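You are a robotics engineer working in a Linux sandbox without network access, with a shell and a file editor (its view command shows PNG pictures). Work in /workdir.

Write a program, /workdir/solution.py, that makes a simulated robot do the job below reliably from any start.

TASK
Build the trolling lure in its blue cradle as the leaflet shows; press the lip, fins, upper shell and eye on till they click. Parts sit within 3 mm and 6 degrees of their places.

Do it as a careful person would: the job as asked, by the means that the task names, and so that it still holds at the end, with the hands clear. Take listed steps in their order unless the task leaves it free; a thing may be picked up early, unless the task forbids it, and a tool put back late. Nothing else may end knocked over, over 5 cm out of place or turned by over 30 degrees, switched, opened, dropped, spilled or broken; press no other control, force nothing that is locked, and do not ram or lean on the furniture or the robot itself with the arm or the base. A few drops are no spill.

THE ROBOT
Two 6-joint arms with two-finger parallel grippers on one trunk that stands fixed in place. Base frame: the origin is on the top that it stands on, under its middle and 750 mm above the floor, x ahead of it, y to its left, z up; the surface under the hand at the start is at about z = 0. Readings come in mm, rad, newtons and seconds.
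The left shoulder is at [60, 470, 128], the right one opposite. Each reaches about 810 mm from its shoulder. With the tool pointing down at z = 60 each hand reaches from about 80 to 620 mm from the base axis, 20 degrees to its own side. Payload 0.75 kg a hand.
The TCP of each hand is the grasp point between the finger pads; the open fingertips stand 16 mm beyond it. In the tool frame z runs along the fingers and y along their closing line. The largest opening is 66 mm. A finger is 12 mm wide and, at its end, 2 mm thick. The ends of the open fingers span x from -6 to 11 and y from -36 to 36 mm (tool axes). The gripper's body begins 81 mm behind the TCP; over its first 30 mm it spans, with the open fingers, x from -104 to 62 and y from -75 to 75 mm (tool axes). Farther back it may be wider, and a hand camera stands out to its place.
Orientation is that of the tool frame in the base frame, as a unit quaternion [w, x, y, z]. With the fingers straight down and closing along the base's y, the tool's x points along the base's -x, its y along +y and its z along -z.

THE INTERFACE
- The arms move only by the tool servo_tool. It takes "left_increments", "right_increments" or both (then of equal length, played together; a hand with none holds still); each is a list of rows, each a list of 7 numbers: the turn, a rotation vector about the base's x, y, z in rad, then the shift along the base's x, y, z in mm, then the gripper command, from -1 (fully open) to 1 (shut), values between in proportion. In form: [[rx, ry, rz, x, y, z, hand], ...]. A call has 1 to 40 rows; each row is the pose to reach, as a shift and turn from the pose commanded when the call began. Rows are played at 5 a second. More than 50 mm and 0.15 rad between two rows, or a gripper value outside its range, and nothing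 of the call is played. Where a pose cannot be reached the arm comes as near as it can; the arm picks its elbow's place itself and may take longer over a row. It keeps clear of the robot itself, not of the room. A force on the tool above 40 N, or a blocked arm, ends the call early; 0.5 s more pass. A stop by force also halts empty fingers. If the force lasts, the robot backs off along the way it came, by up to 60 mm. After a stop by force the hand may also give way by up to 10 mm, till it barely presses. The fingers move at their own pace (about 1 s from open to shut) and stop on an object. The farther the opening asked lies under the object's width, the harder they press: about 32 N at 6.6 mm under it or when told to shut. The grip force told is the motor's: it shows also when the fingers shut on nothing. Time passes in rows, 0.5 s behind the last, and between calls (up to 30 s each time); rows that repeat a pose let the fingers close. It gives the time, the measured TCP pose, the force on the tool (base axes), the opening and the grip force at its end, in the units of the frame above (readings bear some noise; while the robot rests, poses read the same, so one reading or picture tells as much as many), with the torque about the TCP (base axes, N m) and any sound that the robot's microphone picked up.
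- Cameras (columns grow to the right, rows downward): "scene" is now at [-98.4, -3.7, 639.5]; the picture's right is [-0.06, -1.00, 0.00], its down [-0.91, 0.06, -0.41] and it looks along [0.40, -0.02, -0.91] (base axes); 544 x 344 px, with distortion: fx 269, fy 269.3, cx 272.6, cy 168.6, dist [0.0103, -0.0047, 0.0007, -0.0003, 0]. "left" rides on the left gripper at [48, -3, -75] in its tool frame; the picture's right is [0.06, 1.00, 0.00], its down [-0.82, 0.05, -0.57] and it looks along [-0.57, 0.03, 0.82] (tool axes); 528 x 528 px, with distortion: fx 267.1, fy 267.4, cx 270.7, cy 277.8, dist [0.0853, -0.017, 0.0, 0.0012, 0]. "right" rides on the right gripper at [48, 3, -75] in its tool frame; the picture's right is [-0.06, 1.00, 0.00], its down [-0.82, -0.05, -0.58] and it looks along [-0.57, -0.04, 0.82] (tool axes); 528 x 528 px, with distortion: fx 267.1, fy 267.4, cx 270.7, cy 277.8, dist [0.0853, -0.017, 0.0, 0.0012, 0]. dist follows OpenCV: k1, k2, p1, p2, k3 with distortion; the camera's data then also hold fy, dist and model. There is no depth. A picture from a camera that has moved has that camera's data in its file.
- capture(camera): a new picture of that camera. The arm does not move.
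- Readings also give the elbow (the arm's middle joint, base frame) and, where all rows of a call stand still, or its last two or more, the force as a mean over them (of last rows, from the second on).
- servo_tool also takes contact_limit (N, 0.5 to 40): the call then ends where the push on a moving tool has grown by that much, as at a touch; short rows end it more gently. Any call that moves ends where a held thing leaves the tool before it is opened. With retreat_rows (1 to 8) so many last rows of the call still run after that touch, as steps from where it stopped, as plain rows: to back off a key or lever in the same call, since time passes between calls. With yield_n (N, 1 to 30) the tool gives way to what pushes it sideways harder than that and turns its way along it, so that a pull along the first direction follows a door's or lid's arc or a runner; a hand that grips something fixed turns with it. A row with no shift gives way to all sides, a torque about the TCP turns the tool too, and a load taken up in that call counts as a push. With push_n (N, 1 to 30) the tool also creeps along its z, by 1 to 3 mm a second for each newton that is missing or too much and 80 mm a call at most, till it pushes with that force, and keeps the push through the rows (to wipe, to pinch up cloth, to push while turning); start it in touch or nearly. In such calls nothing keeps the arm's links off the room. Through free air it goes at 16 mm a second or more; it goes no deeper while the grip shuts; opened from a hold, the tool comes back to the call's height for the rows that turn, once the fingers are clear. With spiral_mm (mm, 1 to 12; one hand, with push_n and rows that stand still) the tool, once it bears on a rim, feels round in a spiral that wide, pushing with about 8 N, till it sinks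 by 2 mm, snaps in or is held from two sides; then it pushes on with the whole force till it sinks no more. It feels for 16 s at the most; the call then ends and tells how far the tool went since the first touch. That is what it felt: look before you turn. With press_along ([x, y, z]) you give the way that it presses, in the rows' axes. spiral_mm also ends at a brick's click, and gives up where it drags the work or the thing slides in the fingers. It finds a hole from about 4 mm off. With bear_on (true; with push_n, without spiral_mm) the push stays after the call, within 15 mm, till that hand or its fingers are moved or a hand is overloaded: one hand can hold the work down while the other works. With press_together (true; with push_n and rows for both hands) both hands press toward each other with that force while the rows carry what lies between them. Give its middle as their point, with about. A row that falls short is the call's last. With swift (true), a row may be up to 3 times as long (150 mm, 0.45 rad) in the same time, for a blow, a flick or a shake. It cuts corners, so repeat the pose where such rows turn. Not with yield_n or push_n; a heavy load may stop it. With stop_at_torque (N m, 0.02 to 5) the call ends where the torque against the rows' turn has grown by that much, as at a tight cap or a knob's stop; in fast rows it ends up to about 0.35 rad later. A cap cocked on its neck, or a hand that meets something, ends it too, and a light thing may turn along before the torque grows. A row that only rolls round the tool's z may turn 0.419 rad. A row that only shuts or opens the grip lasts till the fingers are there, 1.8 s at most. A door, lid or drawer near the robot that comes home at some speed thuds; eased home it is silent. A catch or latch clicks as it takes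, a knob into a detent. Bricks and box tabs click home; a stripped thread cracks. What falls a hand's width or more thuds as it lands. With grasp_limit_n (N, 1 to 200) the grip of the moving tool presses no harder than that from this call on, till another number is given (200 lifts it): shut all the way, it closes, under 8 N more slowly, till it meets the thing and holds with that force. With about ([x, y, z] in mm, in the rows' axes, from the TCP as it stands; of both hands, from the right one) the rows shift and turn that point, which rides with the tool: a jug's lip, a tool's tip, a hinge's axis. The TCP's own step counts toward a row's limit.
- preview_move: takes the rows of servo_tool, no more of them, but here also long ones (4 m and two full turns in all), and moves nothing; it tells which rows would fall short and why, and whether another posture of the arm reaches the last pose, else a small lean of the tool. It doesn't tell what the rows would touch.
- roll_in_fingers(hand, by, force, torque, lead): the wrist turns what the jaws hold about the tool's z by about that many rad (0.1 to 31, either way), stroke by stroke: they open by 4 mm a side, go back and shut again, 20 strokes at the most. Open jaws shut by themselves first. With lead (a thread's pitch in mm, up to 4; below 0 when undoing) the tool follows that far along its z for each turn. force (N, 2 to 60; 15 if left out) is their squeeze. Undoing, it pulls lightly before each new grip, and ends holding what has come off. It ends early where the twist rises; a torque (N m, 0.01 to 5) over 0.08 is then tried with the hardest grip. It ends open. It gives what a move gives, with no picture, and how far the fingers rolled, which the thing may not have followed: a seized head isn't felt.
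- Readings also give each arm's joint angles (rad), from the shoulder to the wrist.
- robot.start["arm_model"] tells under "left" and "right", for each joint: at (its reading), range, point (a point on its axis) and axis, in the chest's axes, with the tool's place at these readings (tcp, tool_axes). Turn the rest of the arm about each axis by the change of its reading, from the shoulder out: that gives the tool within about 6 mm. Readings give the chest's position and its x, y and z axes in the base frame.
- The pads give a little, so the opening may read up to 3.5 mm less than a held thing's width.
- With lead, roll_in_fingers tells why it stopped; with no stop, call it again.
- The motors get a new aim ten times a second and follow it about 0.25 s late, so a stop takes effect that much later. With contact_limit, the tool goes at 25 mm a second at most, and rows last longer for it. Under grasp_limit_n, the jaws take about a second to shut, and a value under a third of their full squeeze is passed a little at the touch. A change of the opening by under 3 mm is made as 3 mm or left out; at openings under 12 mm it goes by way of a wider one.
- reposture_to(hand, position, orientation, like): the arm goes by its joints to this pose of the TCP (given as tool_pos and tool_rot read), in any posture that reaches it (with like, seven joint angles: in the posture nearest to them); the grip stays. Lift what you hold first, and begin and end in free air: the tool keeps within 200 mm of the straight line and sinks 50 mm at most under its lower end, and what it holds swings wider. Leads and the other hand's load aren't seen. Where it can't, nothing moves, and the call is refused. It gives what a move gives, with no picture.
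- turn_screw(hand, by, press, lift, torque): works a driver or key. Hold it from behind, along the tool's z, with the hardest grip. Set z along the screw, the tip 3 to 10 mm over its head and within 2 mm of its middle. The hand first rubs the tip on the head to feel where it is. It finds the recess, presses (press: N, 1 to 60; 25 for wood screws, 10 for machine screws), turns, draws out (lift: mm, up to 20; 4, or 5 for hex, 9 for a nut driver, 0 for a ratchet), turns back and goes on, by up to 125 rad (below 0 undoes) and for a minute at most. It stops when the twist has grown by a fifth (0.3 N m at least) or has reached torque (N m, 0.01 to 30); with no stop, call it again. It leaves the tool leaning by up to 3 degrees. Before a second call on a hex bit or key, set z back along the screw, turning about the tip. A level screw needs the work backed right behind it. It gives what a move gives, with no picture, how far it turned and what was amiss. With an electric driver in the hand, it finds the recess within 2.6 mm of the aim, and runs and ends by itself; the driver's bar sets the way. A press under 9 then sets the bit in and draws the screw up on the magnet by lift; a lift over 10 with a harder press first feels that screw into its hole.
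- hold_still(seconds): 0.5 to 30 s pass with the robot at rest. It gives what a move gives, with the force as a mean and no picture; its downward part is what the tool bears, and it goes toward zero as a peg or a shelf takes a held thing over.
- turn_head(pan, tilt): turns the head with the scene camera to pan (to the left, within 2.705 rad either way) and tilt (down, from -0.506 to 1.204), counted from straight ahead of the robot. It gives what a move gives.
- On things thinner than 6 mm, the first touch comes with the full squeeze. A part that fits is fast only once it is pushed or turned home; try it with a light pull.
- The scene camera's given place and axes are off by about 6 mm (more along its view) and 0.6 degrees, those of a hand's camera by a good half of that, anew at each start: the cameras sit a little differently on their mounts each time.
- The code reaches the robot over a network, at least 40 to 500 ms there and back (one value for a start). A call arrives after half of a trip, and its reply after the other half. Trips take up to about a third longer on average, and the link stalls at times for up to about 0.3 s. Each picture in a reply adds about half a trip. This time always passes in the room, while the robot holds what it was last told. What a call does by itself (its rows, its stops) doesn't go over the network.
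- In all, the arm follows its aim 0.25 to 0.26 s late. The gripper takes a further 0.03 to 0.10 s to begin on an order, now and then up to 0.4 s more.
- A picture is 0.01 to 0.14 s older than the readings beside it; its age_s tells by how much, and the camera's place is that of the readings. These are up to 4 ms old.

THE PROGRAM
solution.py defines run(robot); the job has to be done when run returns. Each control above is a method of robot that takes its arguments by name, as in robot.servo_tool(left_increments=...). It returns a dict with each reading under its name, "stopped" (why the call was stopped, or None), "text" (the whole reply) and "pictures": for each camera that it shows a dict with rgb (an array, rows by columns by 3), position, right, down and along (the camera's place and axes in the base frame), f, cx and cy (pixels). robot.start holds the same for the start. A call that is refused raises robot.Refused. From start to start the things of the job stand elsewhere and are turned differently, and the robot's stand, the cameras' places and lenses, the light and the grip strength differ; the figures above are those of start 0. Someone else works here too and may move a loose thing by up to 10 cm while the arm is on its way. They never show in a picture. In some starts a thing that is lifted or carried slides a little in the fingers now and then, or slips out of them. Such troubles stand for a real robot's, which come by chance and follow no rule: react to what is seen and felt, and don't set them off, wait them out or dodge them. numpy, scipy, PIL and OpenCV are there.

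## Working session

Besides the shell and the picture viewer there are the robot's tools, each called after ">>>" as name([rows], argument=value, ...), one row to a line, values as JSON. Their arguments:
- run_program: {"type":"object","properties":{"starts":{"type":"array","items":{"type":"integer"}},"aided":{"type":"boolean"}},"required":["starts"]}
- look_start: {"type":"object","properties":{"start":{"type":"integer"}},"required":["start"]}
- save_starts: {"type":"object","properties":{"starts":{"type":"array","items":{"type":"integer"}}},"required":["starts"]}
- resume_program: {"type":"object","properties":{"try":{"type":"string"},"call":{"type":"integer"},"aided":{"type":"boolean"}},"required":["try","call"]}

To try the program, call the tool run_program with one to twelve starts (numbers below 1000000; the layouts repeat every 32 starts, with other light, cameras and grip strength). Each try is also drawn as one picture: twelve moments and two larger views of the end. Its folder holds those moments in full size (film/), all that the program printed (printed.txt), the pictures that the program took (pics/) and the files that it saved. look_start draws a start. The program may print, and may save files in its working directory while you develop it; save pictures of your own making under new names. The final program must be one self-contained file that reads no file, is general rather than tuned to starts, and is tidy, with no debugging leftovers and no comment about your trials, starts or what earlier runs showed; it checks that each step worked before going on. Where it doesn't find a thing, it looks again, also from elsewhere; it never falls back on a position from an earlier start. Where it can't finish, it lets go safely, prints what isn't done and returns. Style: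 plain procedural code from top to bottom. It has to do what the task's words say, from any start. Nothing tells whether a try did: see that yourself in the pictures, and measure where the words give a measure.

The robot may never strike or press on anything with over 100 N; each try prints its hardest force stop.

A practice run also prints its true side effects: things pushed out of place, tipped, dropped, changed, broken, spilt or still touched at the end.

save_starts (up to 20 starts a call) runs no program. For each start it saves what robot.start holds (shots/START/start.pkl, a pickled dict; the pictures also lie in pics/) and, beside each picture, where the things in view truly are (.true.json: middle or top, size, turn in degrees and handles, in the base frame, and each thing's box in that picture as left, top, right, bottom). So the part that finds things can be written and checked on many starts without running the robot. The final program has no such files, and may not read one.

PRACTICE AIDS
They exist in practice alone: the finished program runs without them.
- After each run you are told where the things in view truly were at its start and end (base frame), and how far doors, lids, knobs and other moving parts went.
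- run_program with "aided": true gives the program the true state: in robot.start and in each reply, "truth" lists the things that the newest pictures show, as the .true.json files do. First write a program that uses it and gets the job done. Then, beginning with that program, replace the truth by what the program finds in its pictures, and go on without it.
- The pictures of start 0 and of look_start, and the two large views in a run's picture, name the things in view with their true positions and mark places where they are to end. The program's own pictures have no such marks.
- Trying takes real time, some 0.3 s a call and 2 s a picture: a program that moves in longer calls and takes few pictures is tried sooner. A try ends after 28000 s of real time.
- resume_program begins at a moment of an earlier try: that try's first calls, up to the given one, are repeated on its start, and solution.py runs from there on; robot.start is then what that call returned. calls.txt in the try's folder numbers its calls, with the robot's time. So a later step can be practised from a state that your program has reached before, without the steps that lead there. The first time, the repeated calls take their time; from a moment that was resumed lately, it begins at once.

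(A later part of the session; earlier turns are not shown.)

View /workdir/v/a.png

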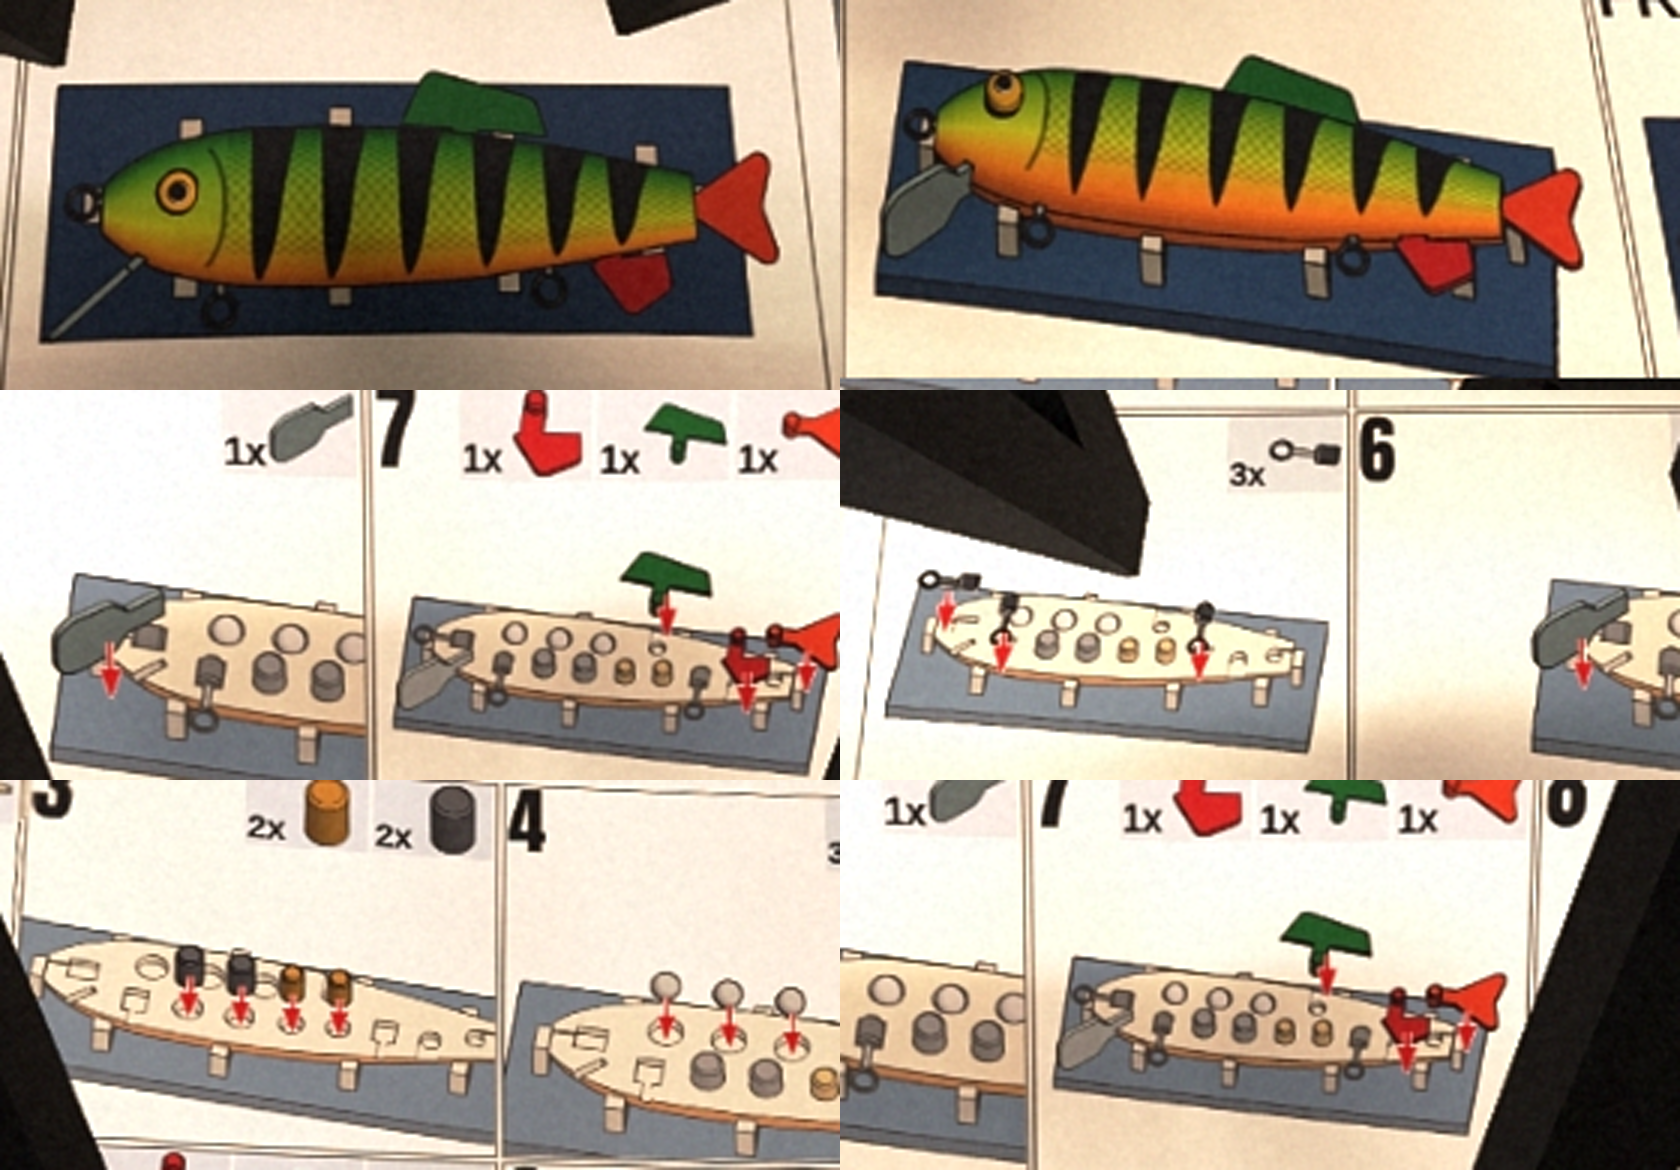

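View /workdir/runs/003_start0/film.png

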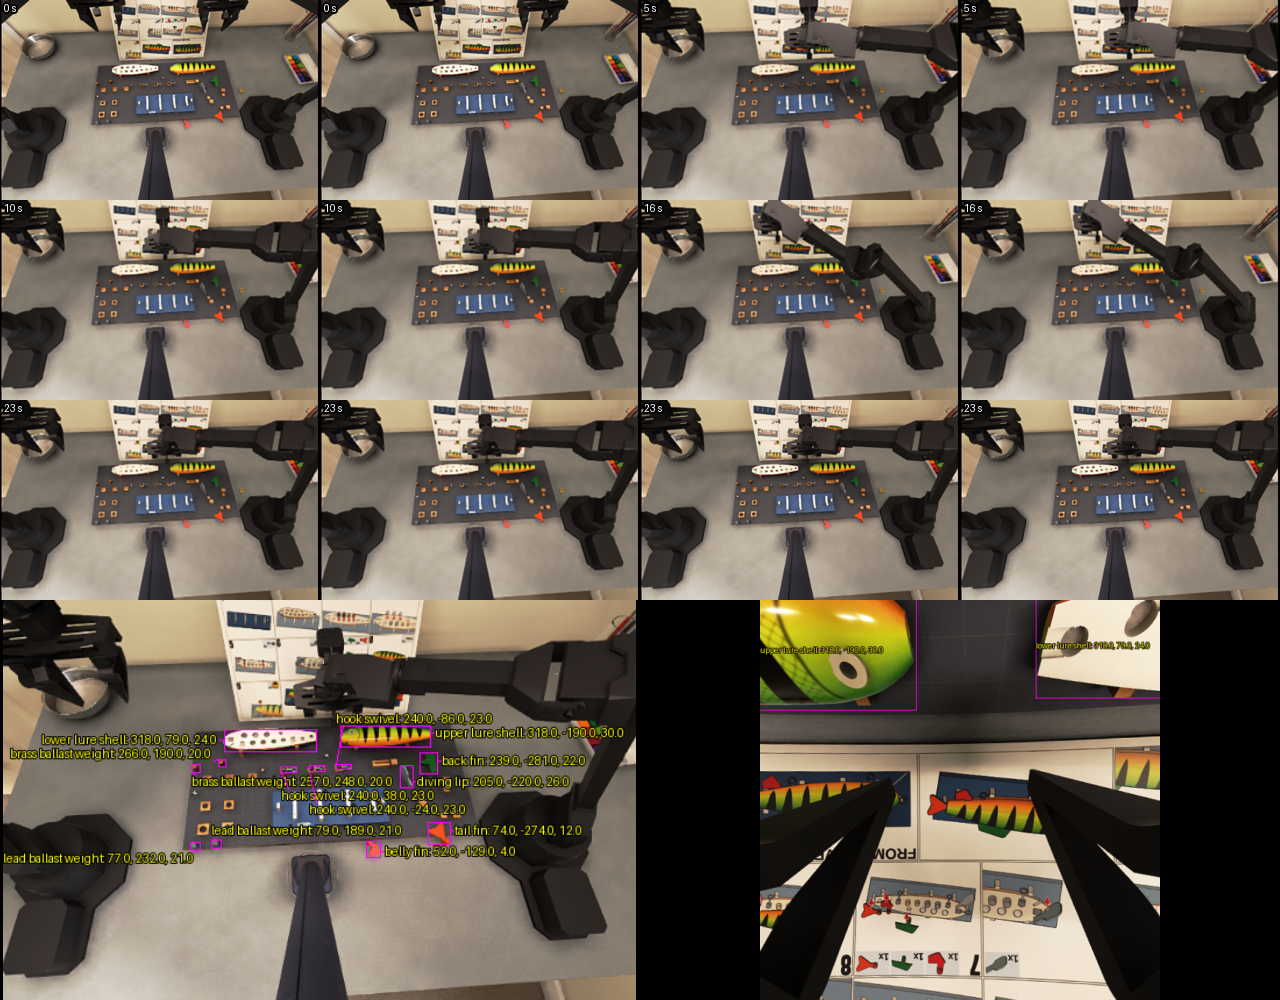

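```bash
cd /workdir; ls runs/003_start0/film; cat runs/003_start0/pics/021_right.json; python3 -c "
import cv2,glob
for f in glob.glob('runs/003_start0/film/*'): print(f, cv2.imread(f).shape)" | head -3
```

```text
00_0s.png
01_0s.png
02_5s.png
03_5s.png
04_10s.png
05_10s.png
06_16s.png
07_16s.png
08_23s.png
09_23s.png
10_23s.png
11_23s.png
{"position": [272.9, -52.8, 136.0], "right": [0.0542, 0.9983, 0.0226], "down": [0.4911, -0.0464, 0.8699], "along": [0.8694, -0.036, -0.4928], "f": 267.1, "cx": 270.7, "cy": 277.8, "fy": 267.4, "dist": [0.0853, -0.017, 0.0, 0.0012, 0], "model": "radial", "age_s": 0.043}runs/003_start0/film/07_16s.png (400, 640, 3)
runs/003_start0/film/03_5s.png (400, 640, 3)
runs/003_start0/film/01_0s.png (400, 640, 3)
```

```bash
cd /workdir; cat > dev.py <<'EOF'
import numpy as np, cv2, pickle
from scipy.spatial.transform import Rotation as Rot
np.set_printoptions(precision=2,suppress=True,linewidth=170)
def quat(q): return Rot.from_quat([q[1],q[2],q[3],q[0]])
DOWN=Rot.from_matrix([[-1,0,0],[0,1,0],[0,0,-1]])
def ori(yaw=0,pitch=0,roll=0): return Rot.from_euler('z',yaw,degrees=True)*Rot.from_euler('y',pitch,degrees=True)*Rot.from_euler('x',roll,degrees=True)*DOWN
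class D:
    def __init__(s,robot):
        s.r=robot; st=robot.start; s.log=[dict(st,kind='start')]
        s.cmd={h:[np.array(st[h+'_tool_pos']),quat(st[h+'_tool_rot'])] for h in ('left','right')}
        s.g={'left':-1,'right':-1}; s.last=st
        s.truth=st.get('truth')
    def rec(s,r,**k):
        r=dict(r); r.pop('text',None); r.update(k); r['cmd']={h:(v[0].copy(),v[1].as_matrix()) for h,v in s.cmd.items()}
        s.log.append(r); s.last=r; return r
    def move(s,h,p,R,g=None,step=25,hold=2,**kw):
        if g is not None: s.g[h]=g
        p0,R0=s.cmd[h]; d=np.array(p)-p0; rv=(R*R0.inv()).as_rotvec()
        n=int(max(1,np.ceil(np.linalg.norm(d)/step),np.ceil(np.linalg.norm(rv)/0.1)))
        n=min(n,40-hold)
        rows=[[*(rv*k/n),*(d*k/n),s.g[h]] for k in list(range(1,n+1))+[n]*hold]
        r=s.r.servo_tool(**{h+'_increments':rows},**kw)
        s.cmd[h]=[np.array(p,float),R]
        if r['stopped']: print('stopped',r['stopped'])
        return s.rec(r,kind='move',hand=h)
    def cap(s,c,tag=''):
        return s.rec(s.r.capture(camera=c),kind='cap',cam=c,tag=tag)
    def save(s): pickle.dump(s.log,open('log.pkl','wb'))
    def find(s,name):
        T=s.truth['things'] if isinstance(s.truth,dict) else s.truth
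        return [t for t in T if t['name']==name]
EOF
cat > solution.py <<'EOF'
import sys; sys.path.insert(0,'/workdir')
from dev import *
def run(robot):
    d=D(robot)
    print(str(d.truth)[:300])
    o=np.array(d.find('lower lure shell')[0]['centre'])-[318,79,24]
    d.move('left',[220,380,250],ori()); d.move('right',[220,-380,250],ori()); d.cap('scene')
    for h,L in (('left',[(230,170,170),(150,170,110),(250,170,100),(340,130,80),(345,60,80),(345,10,80),(260,40,70),(190,50,100),(190,-40,100),(250,20,200)]),
               ('right',[(250,-150,200),(190,-60,100),(270,-70,70),(340,-130,90),(340,-220,90),(270,-190,80),(270,-280,80),(190,-240,80),(130,-260,80),(130,-150,80)])):
        for p in L:
            d.move(h,o+p,ori()); d.cap(h)
        d.move(h,[220,380 if h=='left' else -380,250],ori())
    d.save()
EOF
```

```text
(no output)
```

>>> run_program(starts=[0,13], aided=true)

```text
start 0: the program ran to its end; ended at 60 s after 45 calls; force stops 0; side effects: none; picture: runs/004_start0/film.png
truly, at the start (base frame, mm): lower lure shell middle [318.0, 79.0, 24.0], turned -90.0 degrees; lead ballast weight middle [79.0, 189.0, 21.0], turned -161.0 degrees; lead ballast weight middle [77.0, 232.0, 21.0], turned 12.0 degrees; brass ballast weight middle [266.0, 190.0, 20.0], turned 122.0 degrees; brass ballast weight middle [257.0, 248.0, 20.0], turned -20.0 degrees; rattle ball middle [197.0, 245.0, 16.0], turned 42.0 degrees; rattle ball middle [246.0, 99.0, 16.0], turned -28.0 degrees; rattle ball middle [275.0, -48.0, 16.0], turned -9.0 degrees; hook swivel middle [240.0, 38.0, 23.0], turned -90.0 degrees; hook swivel middle [240.0, -24.0, 23.0], turned -90.0 degrees; hook swivel middle [240.0, -86.0, 23.0], turned -90.0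 degrees; diving lip middle [205.0, -220.0, 26.0], turned 158.0 degrees; tail fin middle [74.0, -274.0, 12.0], turned 28.0 degrees; back fin middle [239.0, -281.0, 22.0], turned -172.0 degrees; belly fin middle [52.0, -129.0, 4.0], turned 143.0 degrees; upper lure shell middle [318.0, -190.0, 30.0], turned -90.0 degrees
truly, at the end (base frame, mm): lower lure shell middle [318.0, 79.0, 24.0], turned -90.0 degrees; lead ballast weight middle [79.0, 189.0, 21.0], turned -161.0 degrees; lead ballast weight middle [77.0, 232.0, 21.0], turned 12.0 degrees; brass ballast weight middle [266.0, 190.0, 20.0], turned 122.0 degrees; brass ballast weight middle [257.0, 248.0, 20.0], turned -20.0 degrees; rattle ball middle [246.0, 99.0, 16.0], turned -28.0 degrees; rattle ball middle [275.0, -48.0, 16.0], turned -9.0 degrees; hook swivel middle [240.0, 38.0, 23.0], turned -90.0 degrees; hook swivel middle [240.0, -24.0, 23.0], turned -90.0 degrees; hook swivel middle [240.0, -86.0, 23.0], turned -90.0 degrees; diving lip middle [205.0, -220.0, 26.0], turned 158.0 degrees; tail fin middle [74.0, -274.0, 12.0], turned 28.0 degrees; back fin middle [239.0, -281.0, 22.0], turned -172.0 degrees; belly fin middle [52.0, -129.0, 4.0], turned 143.0 degrees; upper lure shell middle [318.0, -190.0, 30.0], turned -90.0 degrees; lure eye middle [193.0, -399.0, 7.0], turned 156.0 degrees
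[{'name': 'lower lure shell', 'centre': [318.0, 79.0, 24.0], 'size': [212.0, 54.0, 19.0], 'yaw': -90.0, 'tilt': 0, 'foot_top_z': [15.0, 34.0]}, {'name': 'lead ballast weight', 'centre': [79.0, 189.0, 21.0], 'size': [13.0, 13.0, 22.0], 'yaw': -161.0, 'tilt': 0, 'foot_top_z': [10.0, 32.0]}, {'name': '

start 13: the program ran to its end; ended at 76 s after 45 calls; force stops 0; side effects: none; picture: runs/004_start13/film.png
truly, at the start (base frame, mm): lower lure shell middle [368.0, 129.0, 24.0], turned -90.0 degrees; lead ballast weight middle [314.0, 237.0, 21.0], turned -151.0 degrees; lead ballast weight middle [270.0, 250.0, 21.0], turned 74.0 degrees; brass ballast weight middle [272.0, 307.0, 20.0], turned -163.0 degrees; brass ballast weight middle [210.0, 319.0, 10.0], turned 164.0 degrees; rattle ball middle [275.0, 131.0, 16.0], turned -91.0 degrees; rattle ball middle [259.0, 44.0, 16.0], turned -151.0 degrees; hook swivel middle [290.0, 88.0, 23.0], turned -90.0 degrees; hook swivel middle [290.0, 26.0, 23.0], turned -90.0 degrees; hook swivel middle [290.0, -36.0, 23.0], turned -90.0 degrees; diving lip middle [278.0, -87.0, 12.0], turned 9.0 degrees; tail fin middle [163.0, -257.0, 24.0], turned -90.0 degrees; back fin middle [238.0, -261.0, 24.0], turned -90.0 degrees; belly fin middle [175.0, -176.0, 14.0], turned -66.0 degrees; upper lure shell middle [368.0, -140.0, 30.0], turned -90.0 degrees; lure eye middle [267.0, -349.0, 7.0], turned -123.0 degrees
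truly, at the end (base frame, mm): lower lure shell middle [368.0, 129.0, 24.0], turned -90.0 degrees; lead ballast weight middle [314.0, 237.0, 21.0], turned -151.0 degrees; lead ballast weight middle [270.0, 250.0, 21.0], turned 74.0 degrees; brass ballast weight middle [272.0, 307.0, 20.0], turned -163.0 degrees; rattle ball middle [275.0, 131.0, 16.0], turned -91.0 degrees; rattle ball middle [259.0, 44.0, 16.0], turned -151.0 degrees; hook swivel middle [290.0, 88.0, 23.0], turned -90.0 degrees; hook swivel middle [290.0, 26.0, 23.0], turned -90.0 degrees; hook swivel middle [290.0, -36.0, 23.0], turned -90.0 degrees; diving lip middle [278.0, -87.0, 12.0], turned 9.0 degrees; tail fin middle [163.0, -257.0, 24.0], turned -90.0 degrees; back fin middle [238.0, -261.0, 24.0], turned -90.0 degrees; belly fin middle [175.0, -176.0, 14.0], turned -66.0 degrees; upper lure shell middle [368.0, -140.0, 30.0], turned -90.0 degrees; lure eye middle [267.0, -349.0, 7.0], turned -123.0 degrees; paint box middle [349.0, -690.0, 8.0], turned -175.0 degrees
[{'name': 'lower lure shell', 'centre': [368.0, 129.0, 24.0], 'size': [212.0, 54.0, 19.0], 'yaw': -90.0, 'tilt': 0, 'foot_top_z': [15.0, 34.0]}, {'name': 'lead ballast weight', 'centre': [314.0, 237.0, 21.0], 'size': [13.0, 13.0, 22.0], 'yaw': -151.0, 'tilt': 0, 'foot_top_z': [10.0, 32.0]}, {'name':
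```

```bash
cd /workdir; cat > mont.py <<'EOF'
import sys,pickle,cv2,numpy as np
def caps(run):
    return [r for r in pickle.load(open(f'/workdir/runs/{run}/log.pkl','rb')) if r['kind']=='cap']
def mont(ims,n=3,out='/workdir/v/b.png'):
    h=max(i.shape[0] for i in ims); w=max(i.shape[1] for i in ims)
    ims=[np.pad(i if i.ndim==3 else np.dstack([i]*3),((0,h-i.shape[0]),(0,w-i.shape[1]),(0,0))) for i in ims]
    ims+=[ims[0]*0]*(-len(ims)%n)
    cv2.imwrite(out,np.vstack([np.hstack(ims[i:i+n]) for i in range(0,len(ims),n)])[:,:,::-1])
if __name__=='__main__':
    C=caps(sys.argv[1]); idx=eval(sys.argv[2]); rows=int(sys.argv[3]) if len(sys.argv)>3 else 528
    ims=[]
    for i in idx:
        im=C[i]['pictures'][C[i]['cam']]['rgb'][:rows].copy(); cv2.putText(im,str(i),(4,16),0,0.6,(0,255,255),2); ims.append(im)
    mont(ims,out=sys.argv[4] if len(sys.argv)>4 else '/workdir/v/b.png')
EOF
python3 mont.py 004_start0 "range(1,11)" 400 v/a.png; python3 mont.py 004_start0 "range(11,21)" 400 v/b.png
```

```text
(no output)
```

View /workdir/v/a.png

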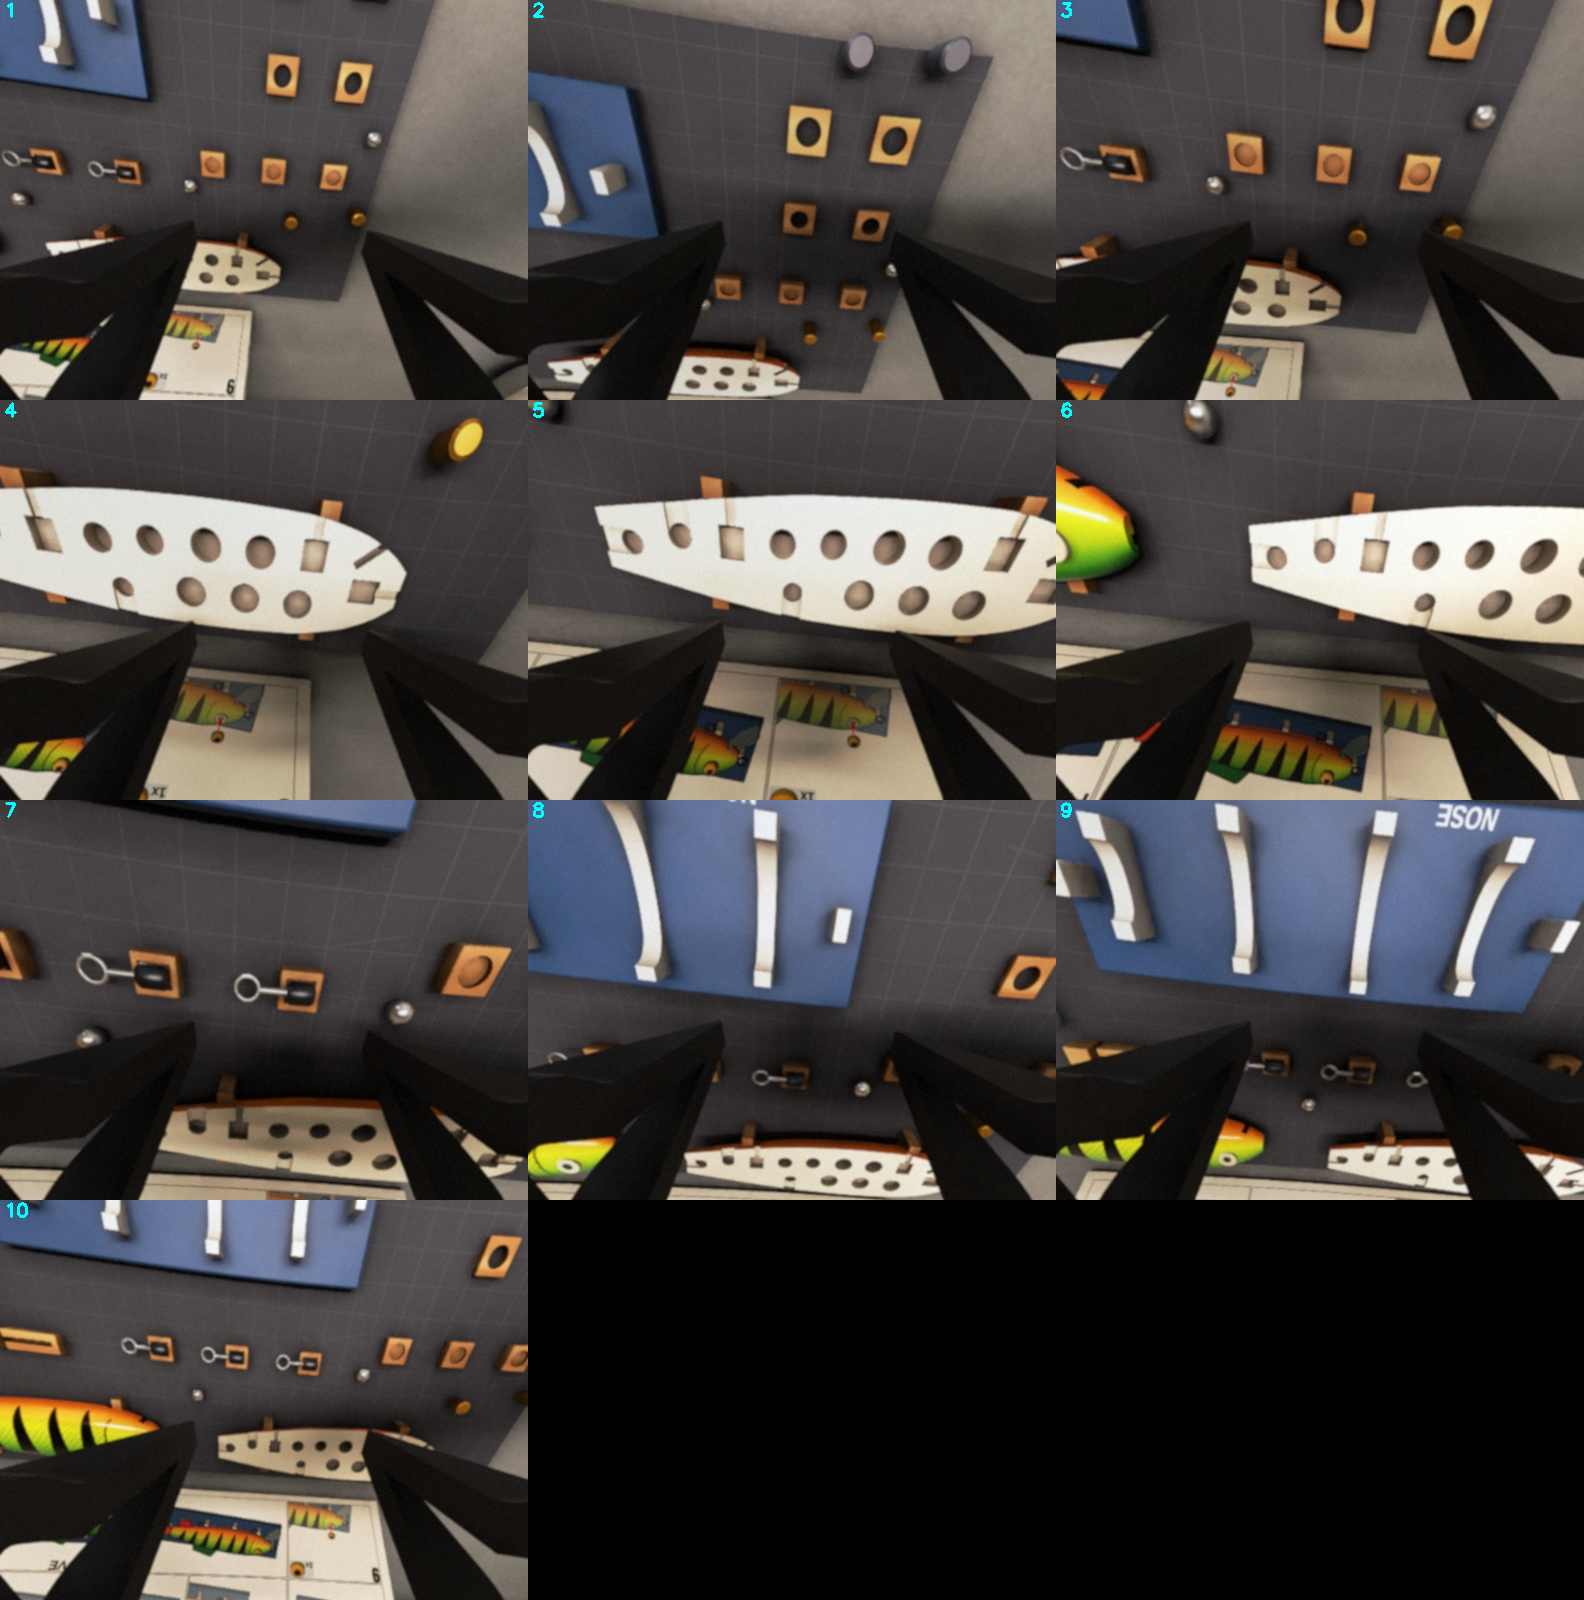

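View /workdir/v/b.png

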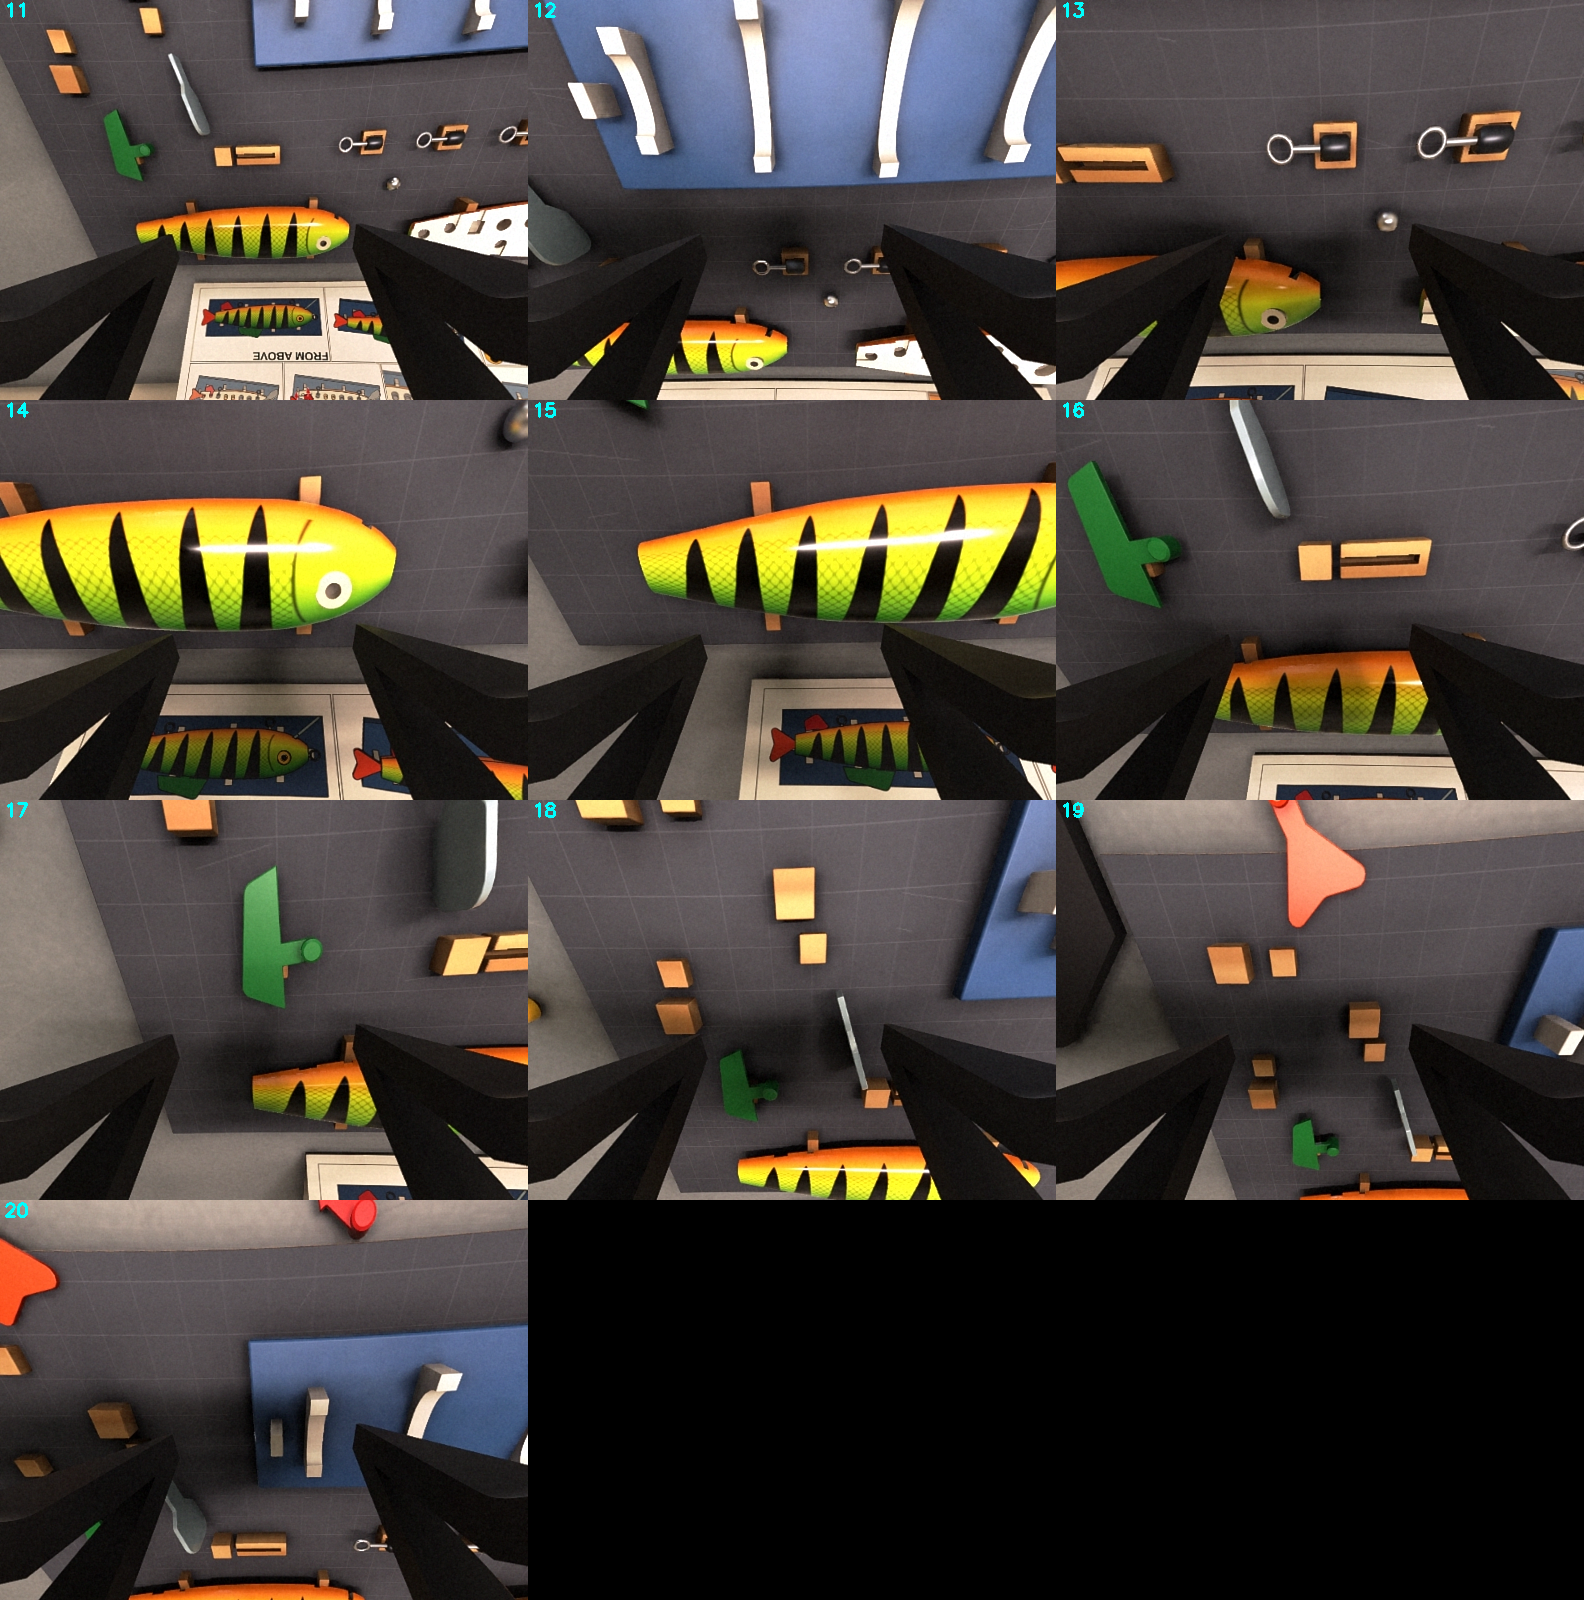

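```bash
cd /workdir; python3 mont.py 004_start13 "[16,17,18,19,20,13]" 400 v/b.png
```

```text
(no output)
```

View /workdir/v/b.png

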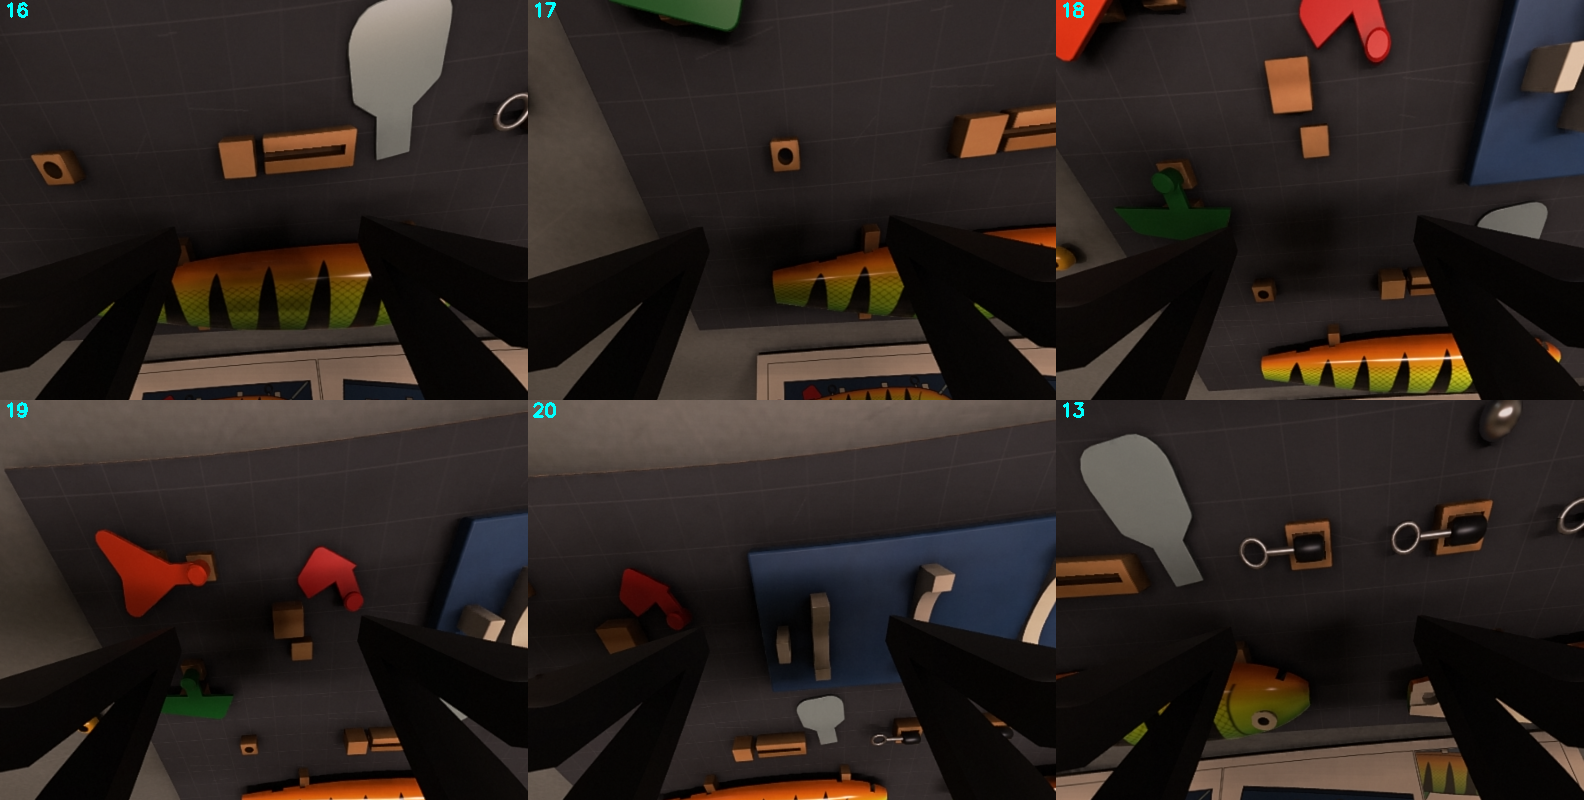

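```bash
cd /workdir
cat > geo.py <<'EOF'
import numpy as np, cv2
from scipy.spatial.transform import Rotation as Rot
np.set_printoptions(precision=2,suppress=True,linewidth=170)
def campose(p):
    R=np.array([p['right'],p['down'],p['along']],float).T
    u,_,vt=np.linalg.svd(R); T=np.eye(4); T[:3,:3]=u@vt; T[:3,3]=p['position']; return T
def proj(p,T,X):
    c=(np.asarray(X,float)-T[:3,3])@T[:3,:3]
    z=np.maximum(c[...,2],1e-3); x=c[...,0]/z; y=c[...,1]/z; r2=np.minimum(x*x+y*y,3.0)
    k1,k2,p1,p2,k3=p['dist']; f=1+r2*(k1+r2*(k2+r2*k3))
    return np.stack([p['f']*(x*f+2*p1*x*y+p2*(r2+2*x*x))+p['cx'],p['fy']*(y*f+p1*(r2+2*y*y)+2*p2*x*y)+p['cy']],-1)
def rays(p,T,uv):
    K=np.array([[p['f'],0,p['cx']],[0,p['fy'],p['cy']],[0,0,1.]])
    n=cv2.undistortPointsIter(np.asarray(uv,float).reshape(-1,1,2),K,np.array(p['dist'],float),None,None,(3,30,1e-6)).reshape(-1,2)
    return np.c_[n,np.ones(len(n))]@T[:3,:3].T
def onplane(p,T,uv,z):
    d=rays(p,T,uv); return T[:3,3]+d*((z-T[2,3])/d[:,2])[:,None]
def ortho(p,T,x0,x1,y0,y1,z,s,grid=0):
    xs=np.arange(x1,x0,-1/s); ys=np.arange(y1,y0,-1/s)
    X=np.stack([*np.meshgrid(xs,ys,indexing='ij'),np.full((len(xs),len(ys)),z)],-1)
    uv=proj(p,T,X).astype(np.float32)
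    im=cv2.remap(p['rgb'],uv[...,0],uv[...,1],cv2.INTER_CUBIC)
    if grid: ticks(im,x0,x1,y0,y1,s,grid)
    return im
def ticks(im,x0,x1,y0,y1,s,grid):
    gx=np.arange(np.ceil(x0/grid)*grid,x1,grid); gy=np.arange(np.ceil(y0/grid)*grid,y1,grid)
    for x in gx:
        cv2.putText(im,str(int(x)),(0,int((x1-x)*s)+4),0,0.4,(0,255,255),1)
        for y in gy: cv2.circle(im,(int(round((y1-y)*s)),int(round((x1-x)*s))),1,(0,255,255),-1)
    for y in gy: cv2.putText(im,str(int(y)),(int((y1-y)*s)-12,10),0,0.4,(0,255,255),1)
EOF
python3 -c "
from geo import *; from mont import *
acc=[]
import json
for i in [0,1,2,4,5,6,9,10,14,15]:
    p=pickle.load(open(f'shots/{i}/start.pkl','rb'))['pictures']['scene']; T=campose(p)
    o=np.array(json.load(open(f'shots/{i}/pics/000_scene.true.json'))['things'][0]['centre'])-[318,79,24]; T[:3,3]-=o
    acc.append(ortho(p,T,40,380,-360,290,18,2.5).astype(np.float32))
ref=cv2.cvtColor(acc[0],cv2.COLOR_RGB2GRAY); Ws=[]
for a in acc:
    W=np.eye(2,3,dtype=np.float32)
    g=cv2.cvtColor(a,cv2.COLOR_RGB2GRAY)
    for k in (41,9): _,W=cv2.findTransformECC(ref,g,W,cv2.MOTION_AFFINE,(3,60,1e-5),None,k)
    Ws.append(np.vstack([W,[0,0,1]]))
Wm=np.mean(Ws,0)
out=[cv2.warpAffine(a,(W@np.linalg.inv(Wm))[:2],a.shape[1::-1],flags=cv2.WARP_INVERSE_MAP|cv2.INTER_LINEAR) for a,W in zip(acc,Ws)]
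im=np.median(out,0).astype(np.uint8); ticks(im,40,380,-360,290,2.5,20)
mont([im],1)
"
```

```text
(no output)
```

View /workdir/v/b.png

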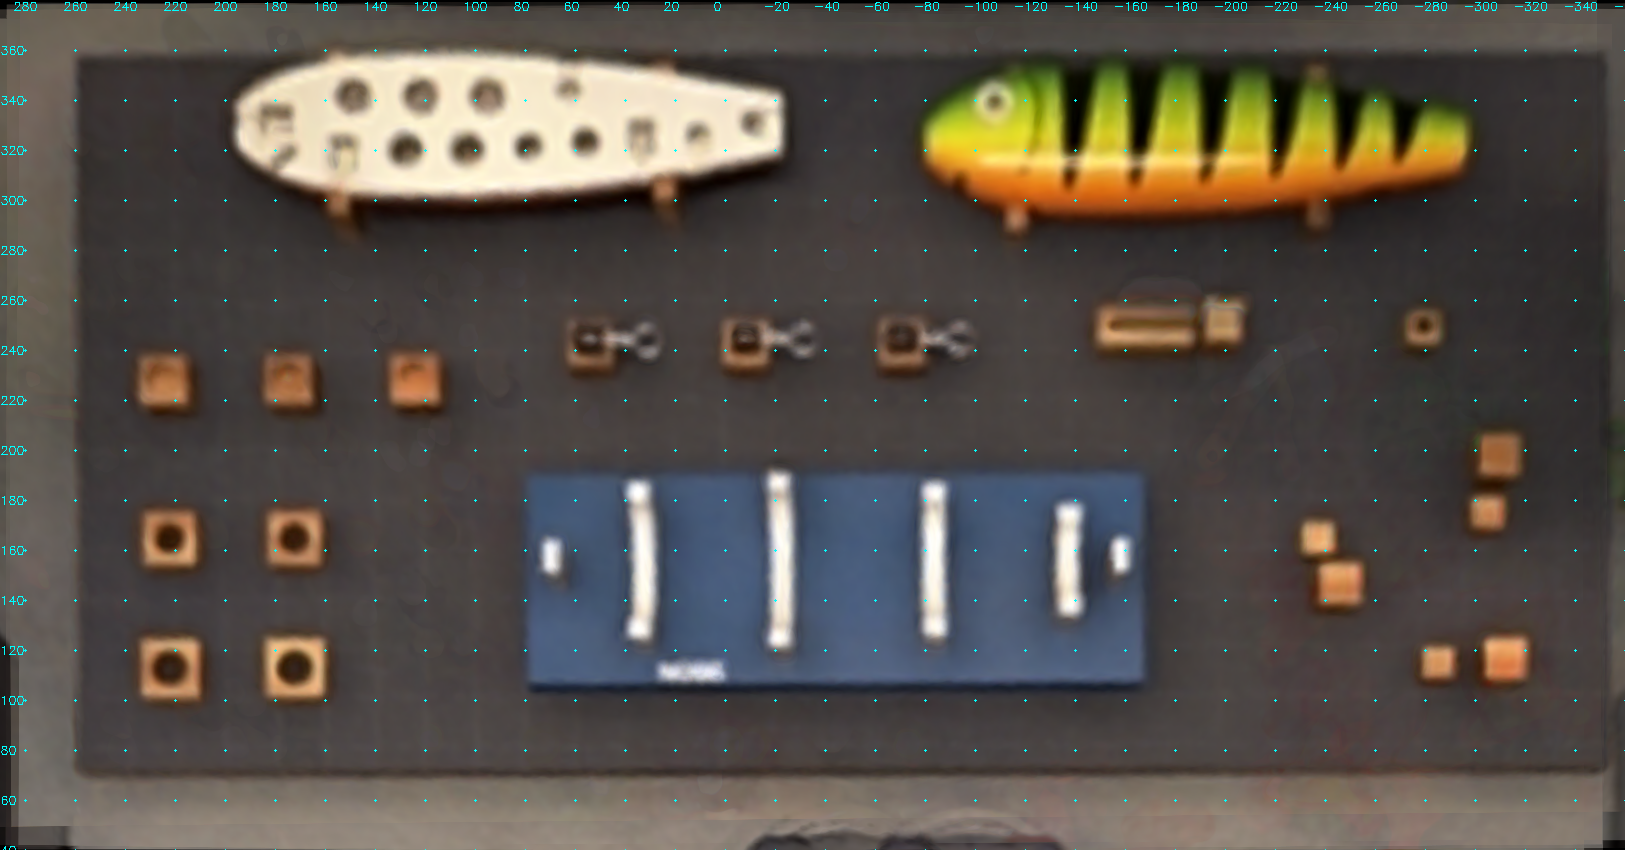

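```bash
cd /workdir; cat > solution.py <<'EOF'
import sys,time; sys.path.insert(0,'/workdir')
from dev import *
def run(robot):
    d=D(robot); t0=time.time()
    o=np.array(d.find('lower lure shell')[0]['centre'])-[318,79,24]
    d.move('left',[220,380,250],ori()); d.move('right',[220,-380,250],ori()); d.cap('scene')
    for h,sg in (('left',1),('right',-1)):
        if h=='left':
            L=[(230,120,200,0,0),(200,170,80,0,0),(170,220,80,90,0),(170,170,70,-90,0),(240,90,70,0,-20),(318,80,80,0,0),(318,120,70,90,0),(318,20,70,-90,0),(300,80,70,0,20),
               (240,20,70,90,0),(240,20,60,-90,0),(170,20,80,0,0),(160,20,80,-90,0),(160,-60,80,-90,0),(160,-20,80,-45,0),(170,-100,90,0,0),(160,20,80,90,0),(160,-50,80,90,0),(140,-40,80,-150,0),(240,200,150,-90,0)]
        else:
            L=[(230,-180,200,0,0),(200,-250,80,0,0),(170,-300,80,-90,0),(170,-240,70,90,0),(240,-200,70,0,-20),(318,-190,80,0,0),(318,-230,80,-90,0),(318,-110,80,90,0),(300,-190,80,0,20),
               (240,-60,70,-90,0),(240,-20,60,90,0),(170,-120,80,0,0),(160,-120,80,90,0),(160,-30,80,90,0),(160,-60,80,45,0),(170,20,90,0,0),(160,-140,80,-90,0),(160,-50,80,-90,0),(140,-70,80,150,0),(240,-250,150,90,0)]
        for p in L:
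            d.move(h,o+p[:3],ori(p[3],p[4])); d.cap(h)
        c=o+[170,-40+sg*40,100]
        d.move(h,c,ori()); d.cap(h,'fr')
        for ax in range(3):
            for k in [1,2,3,4,6,8,7,6,5,4,2,0,-3,-6,-10,-14,-8,-2,0]:
                e=np.zeros(3); e[ax]=k
                d.move(h,c+e,ori(),hold=1)
                if k in (8,-14): d.cap(h,'fr')
        d.rec(robot.hold_still(seconds=5),kind='hold')
        for g in (-0.5,0,0.5,0.7,1,-1):
            d.move(h,c,ori(),g,hold=6); d.cap(h,'g')
        d.move(h,[220,380*sg,250],ori())
    d.save(); print(time.time()-t0)
EOF
```

```text
(no output)
```

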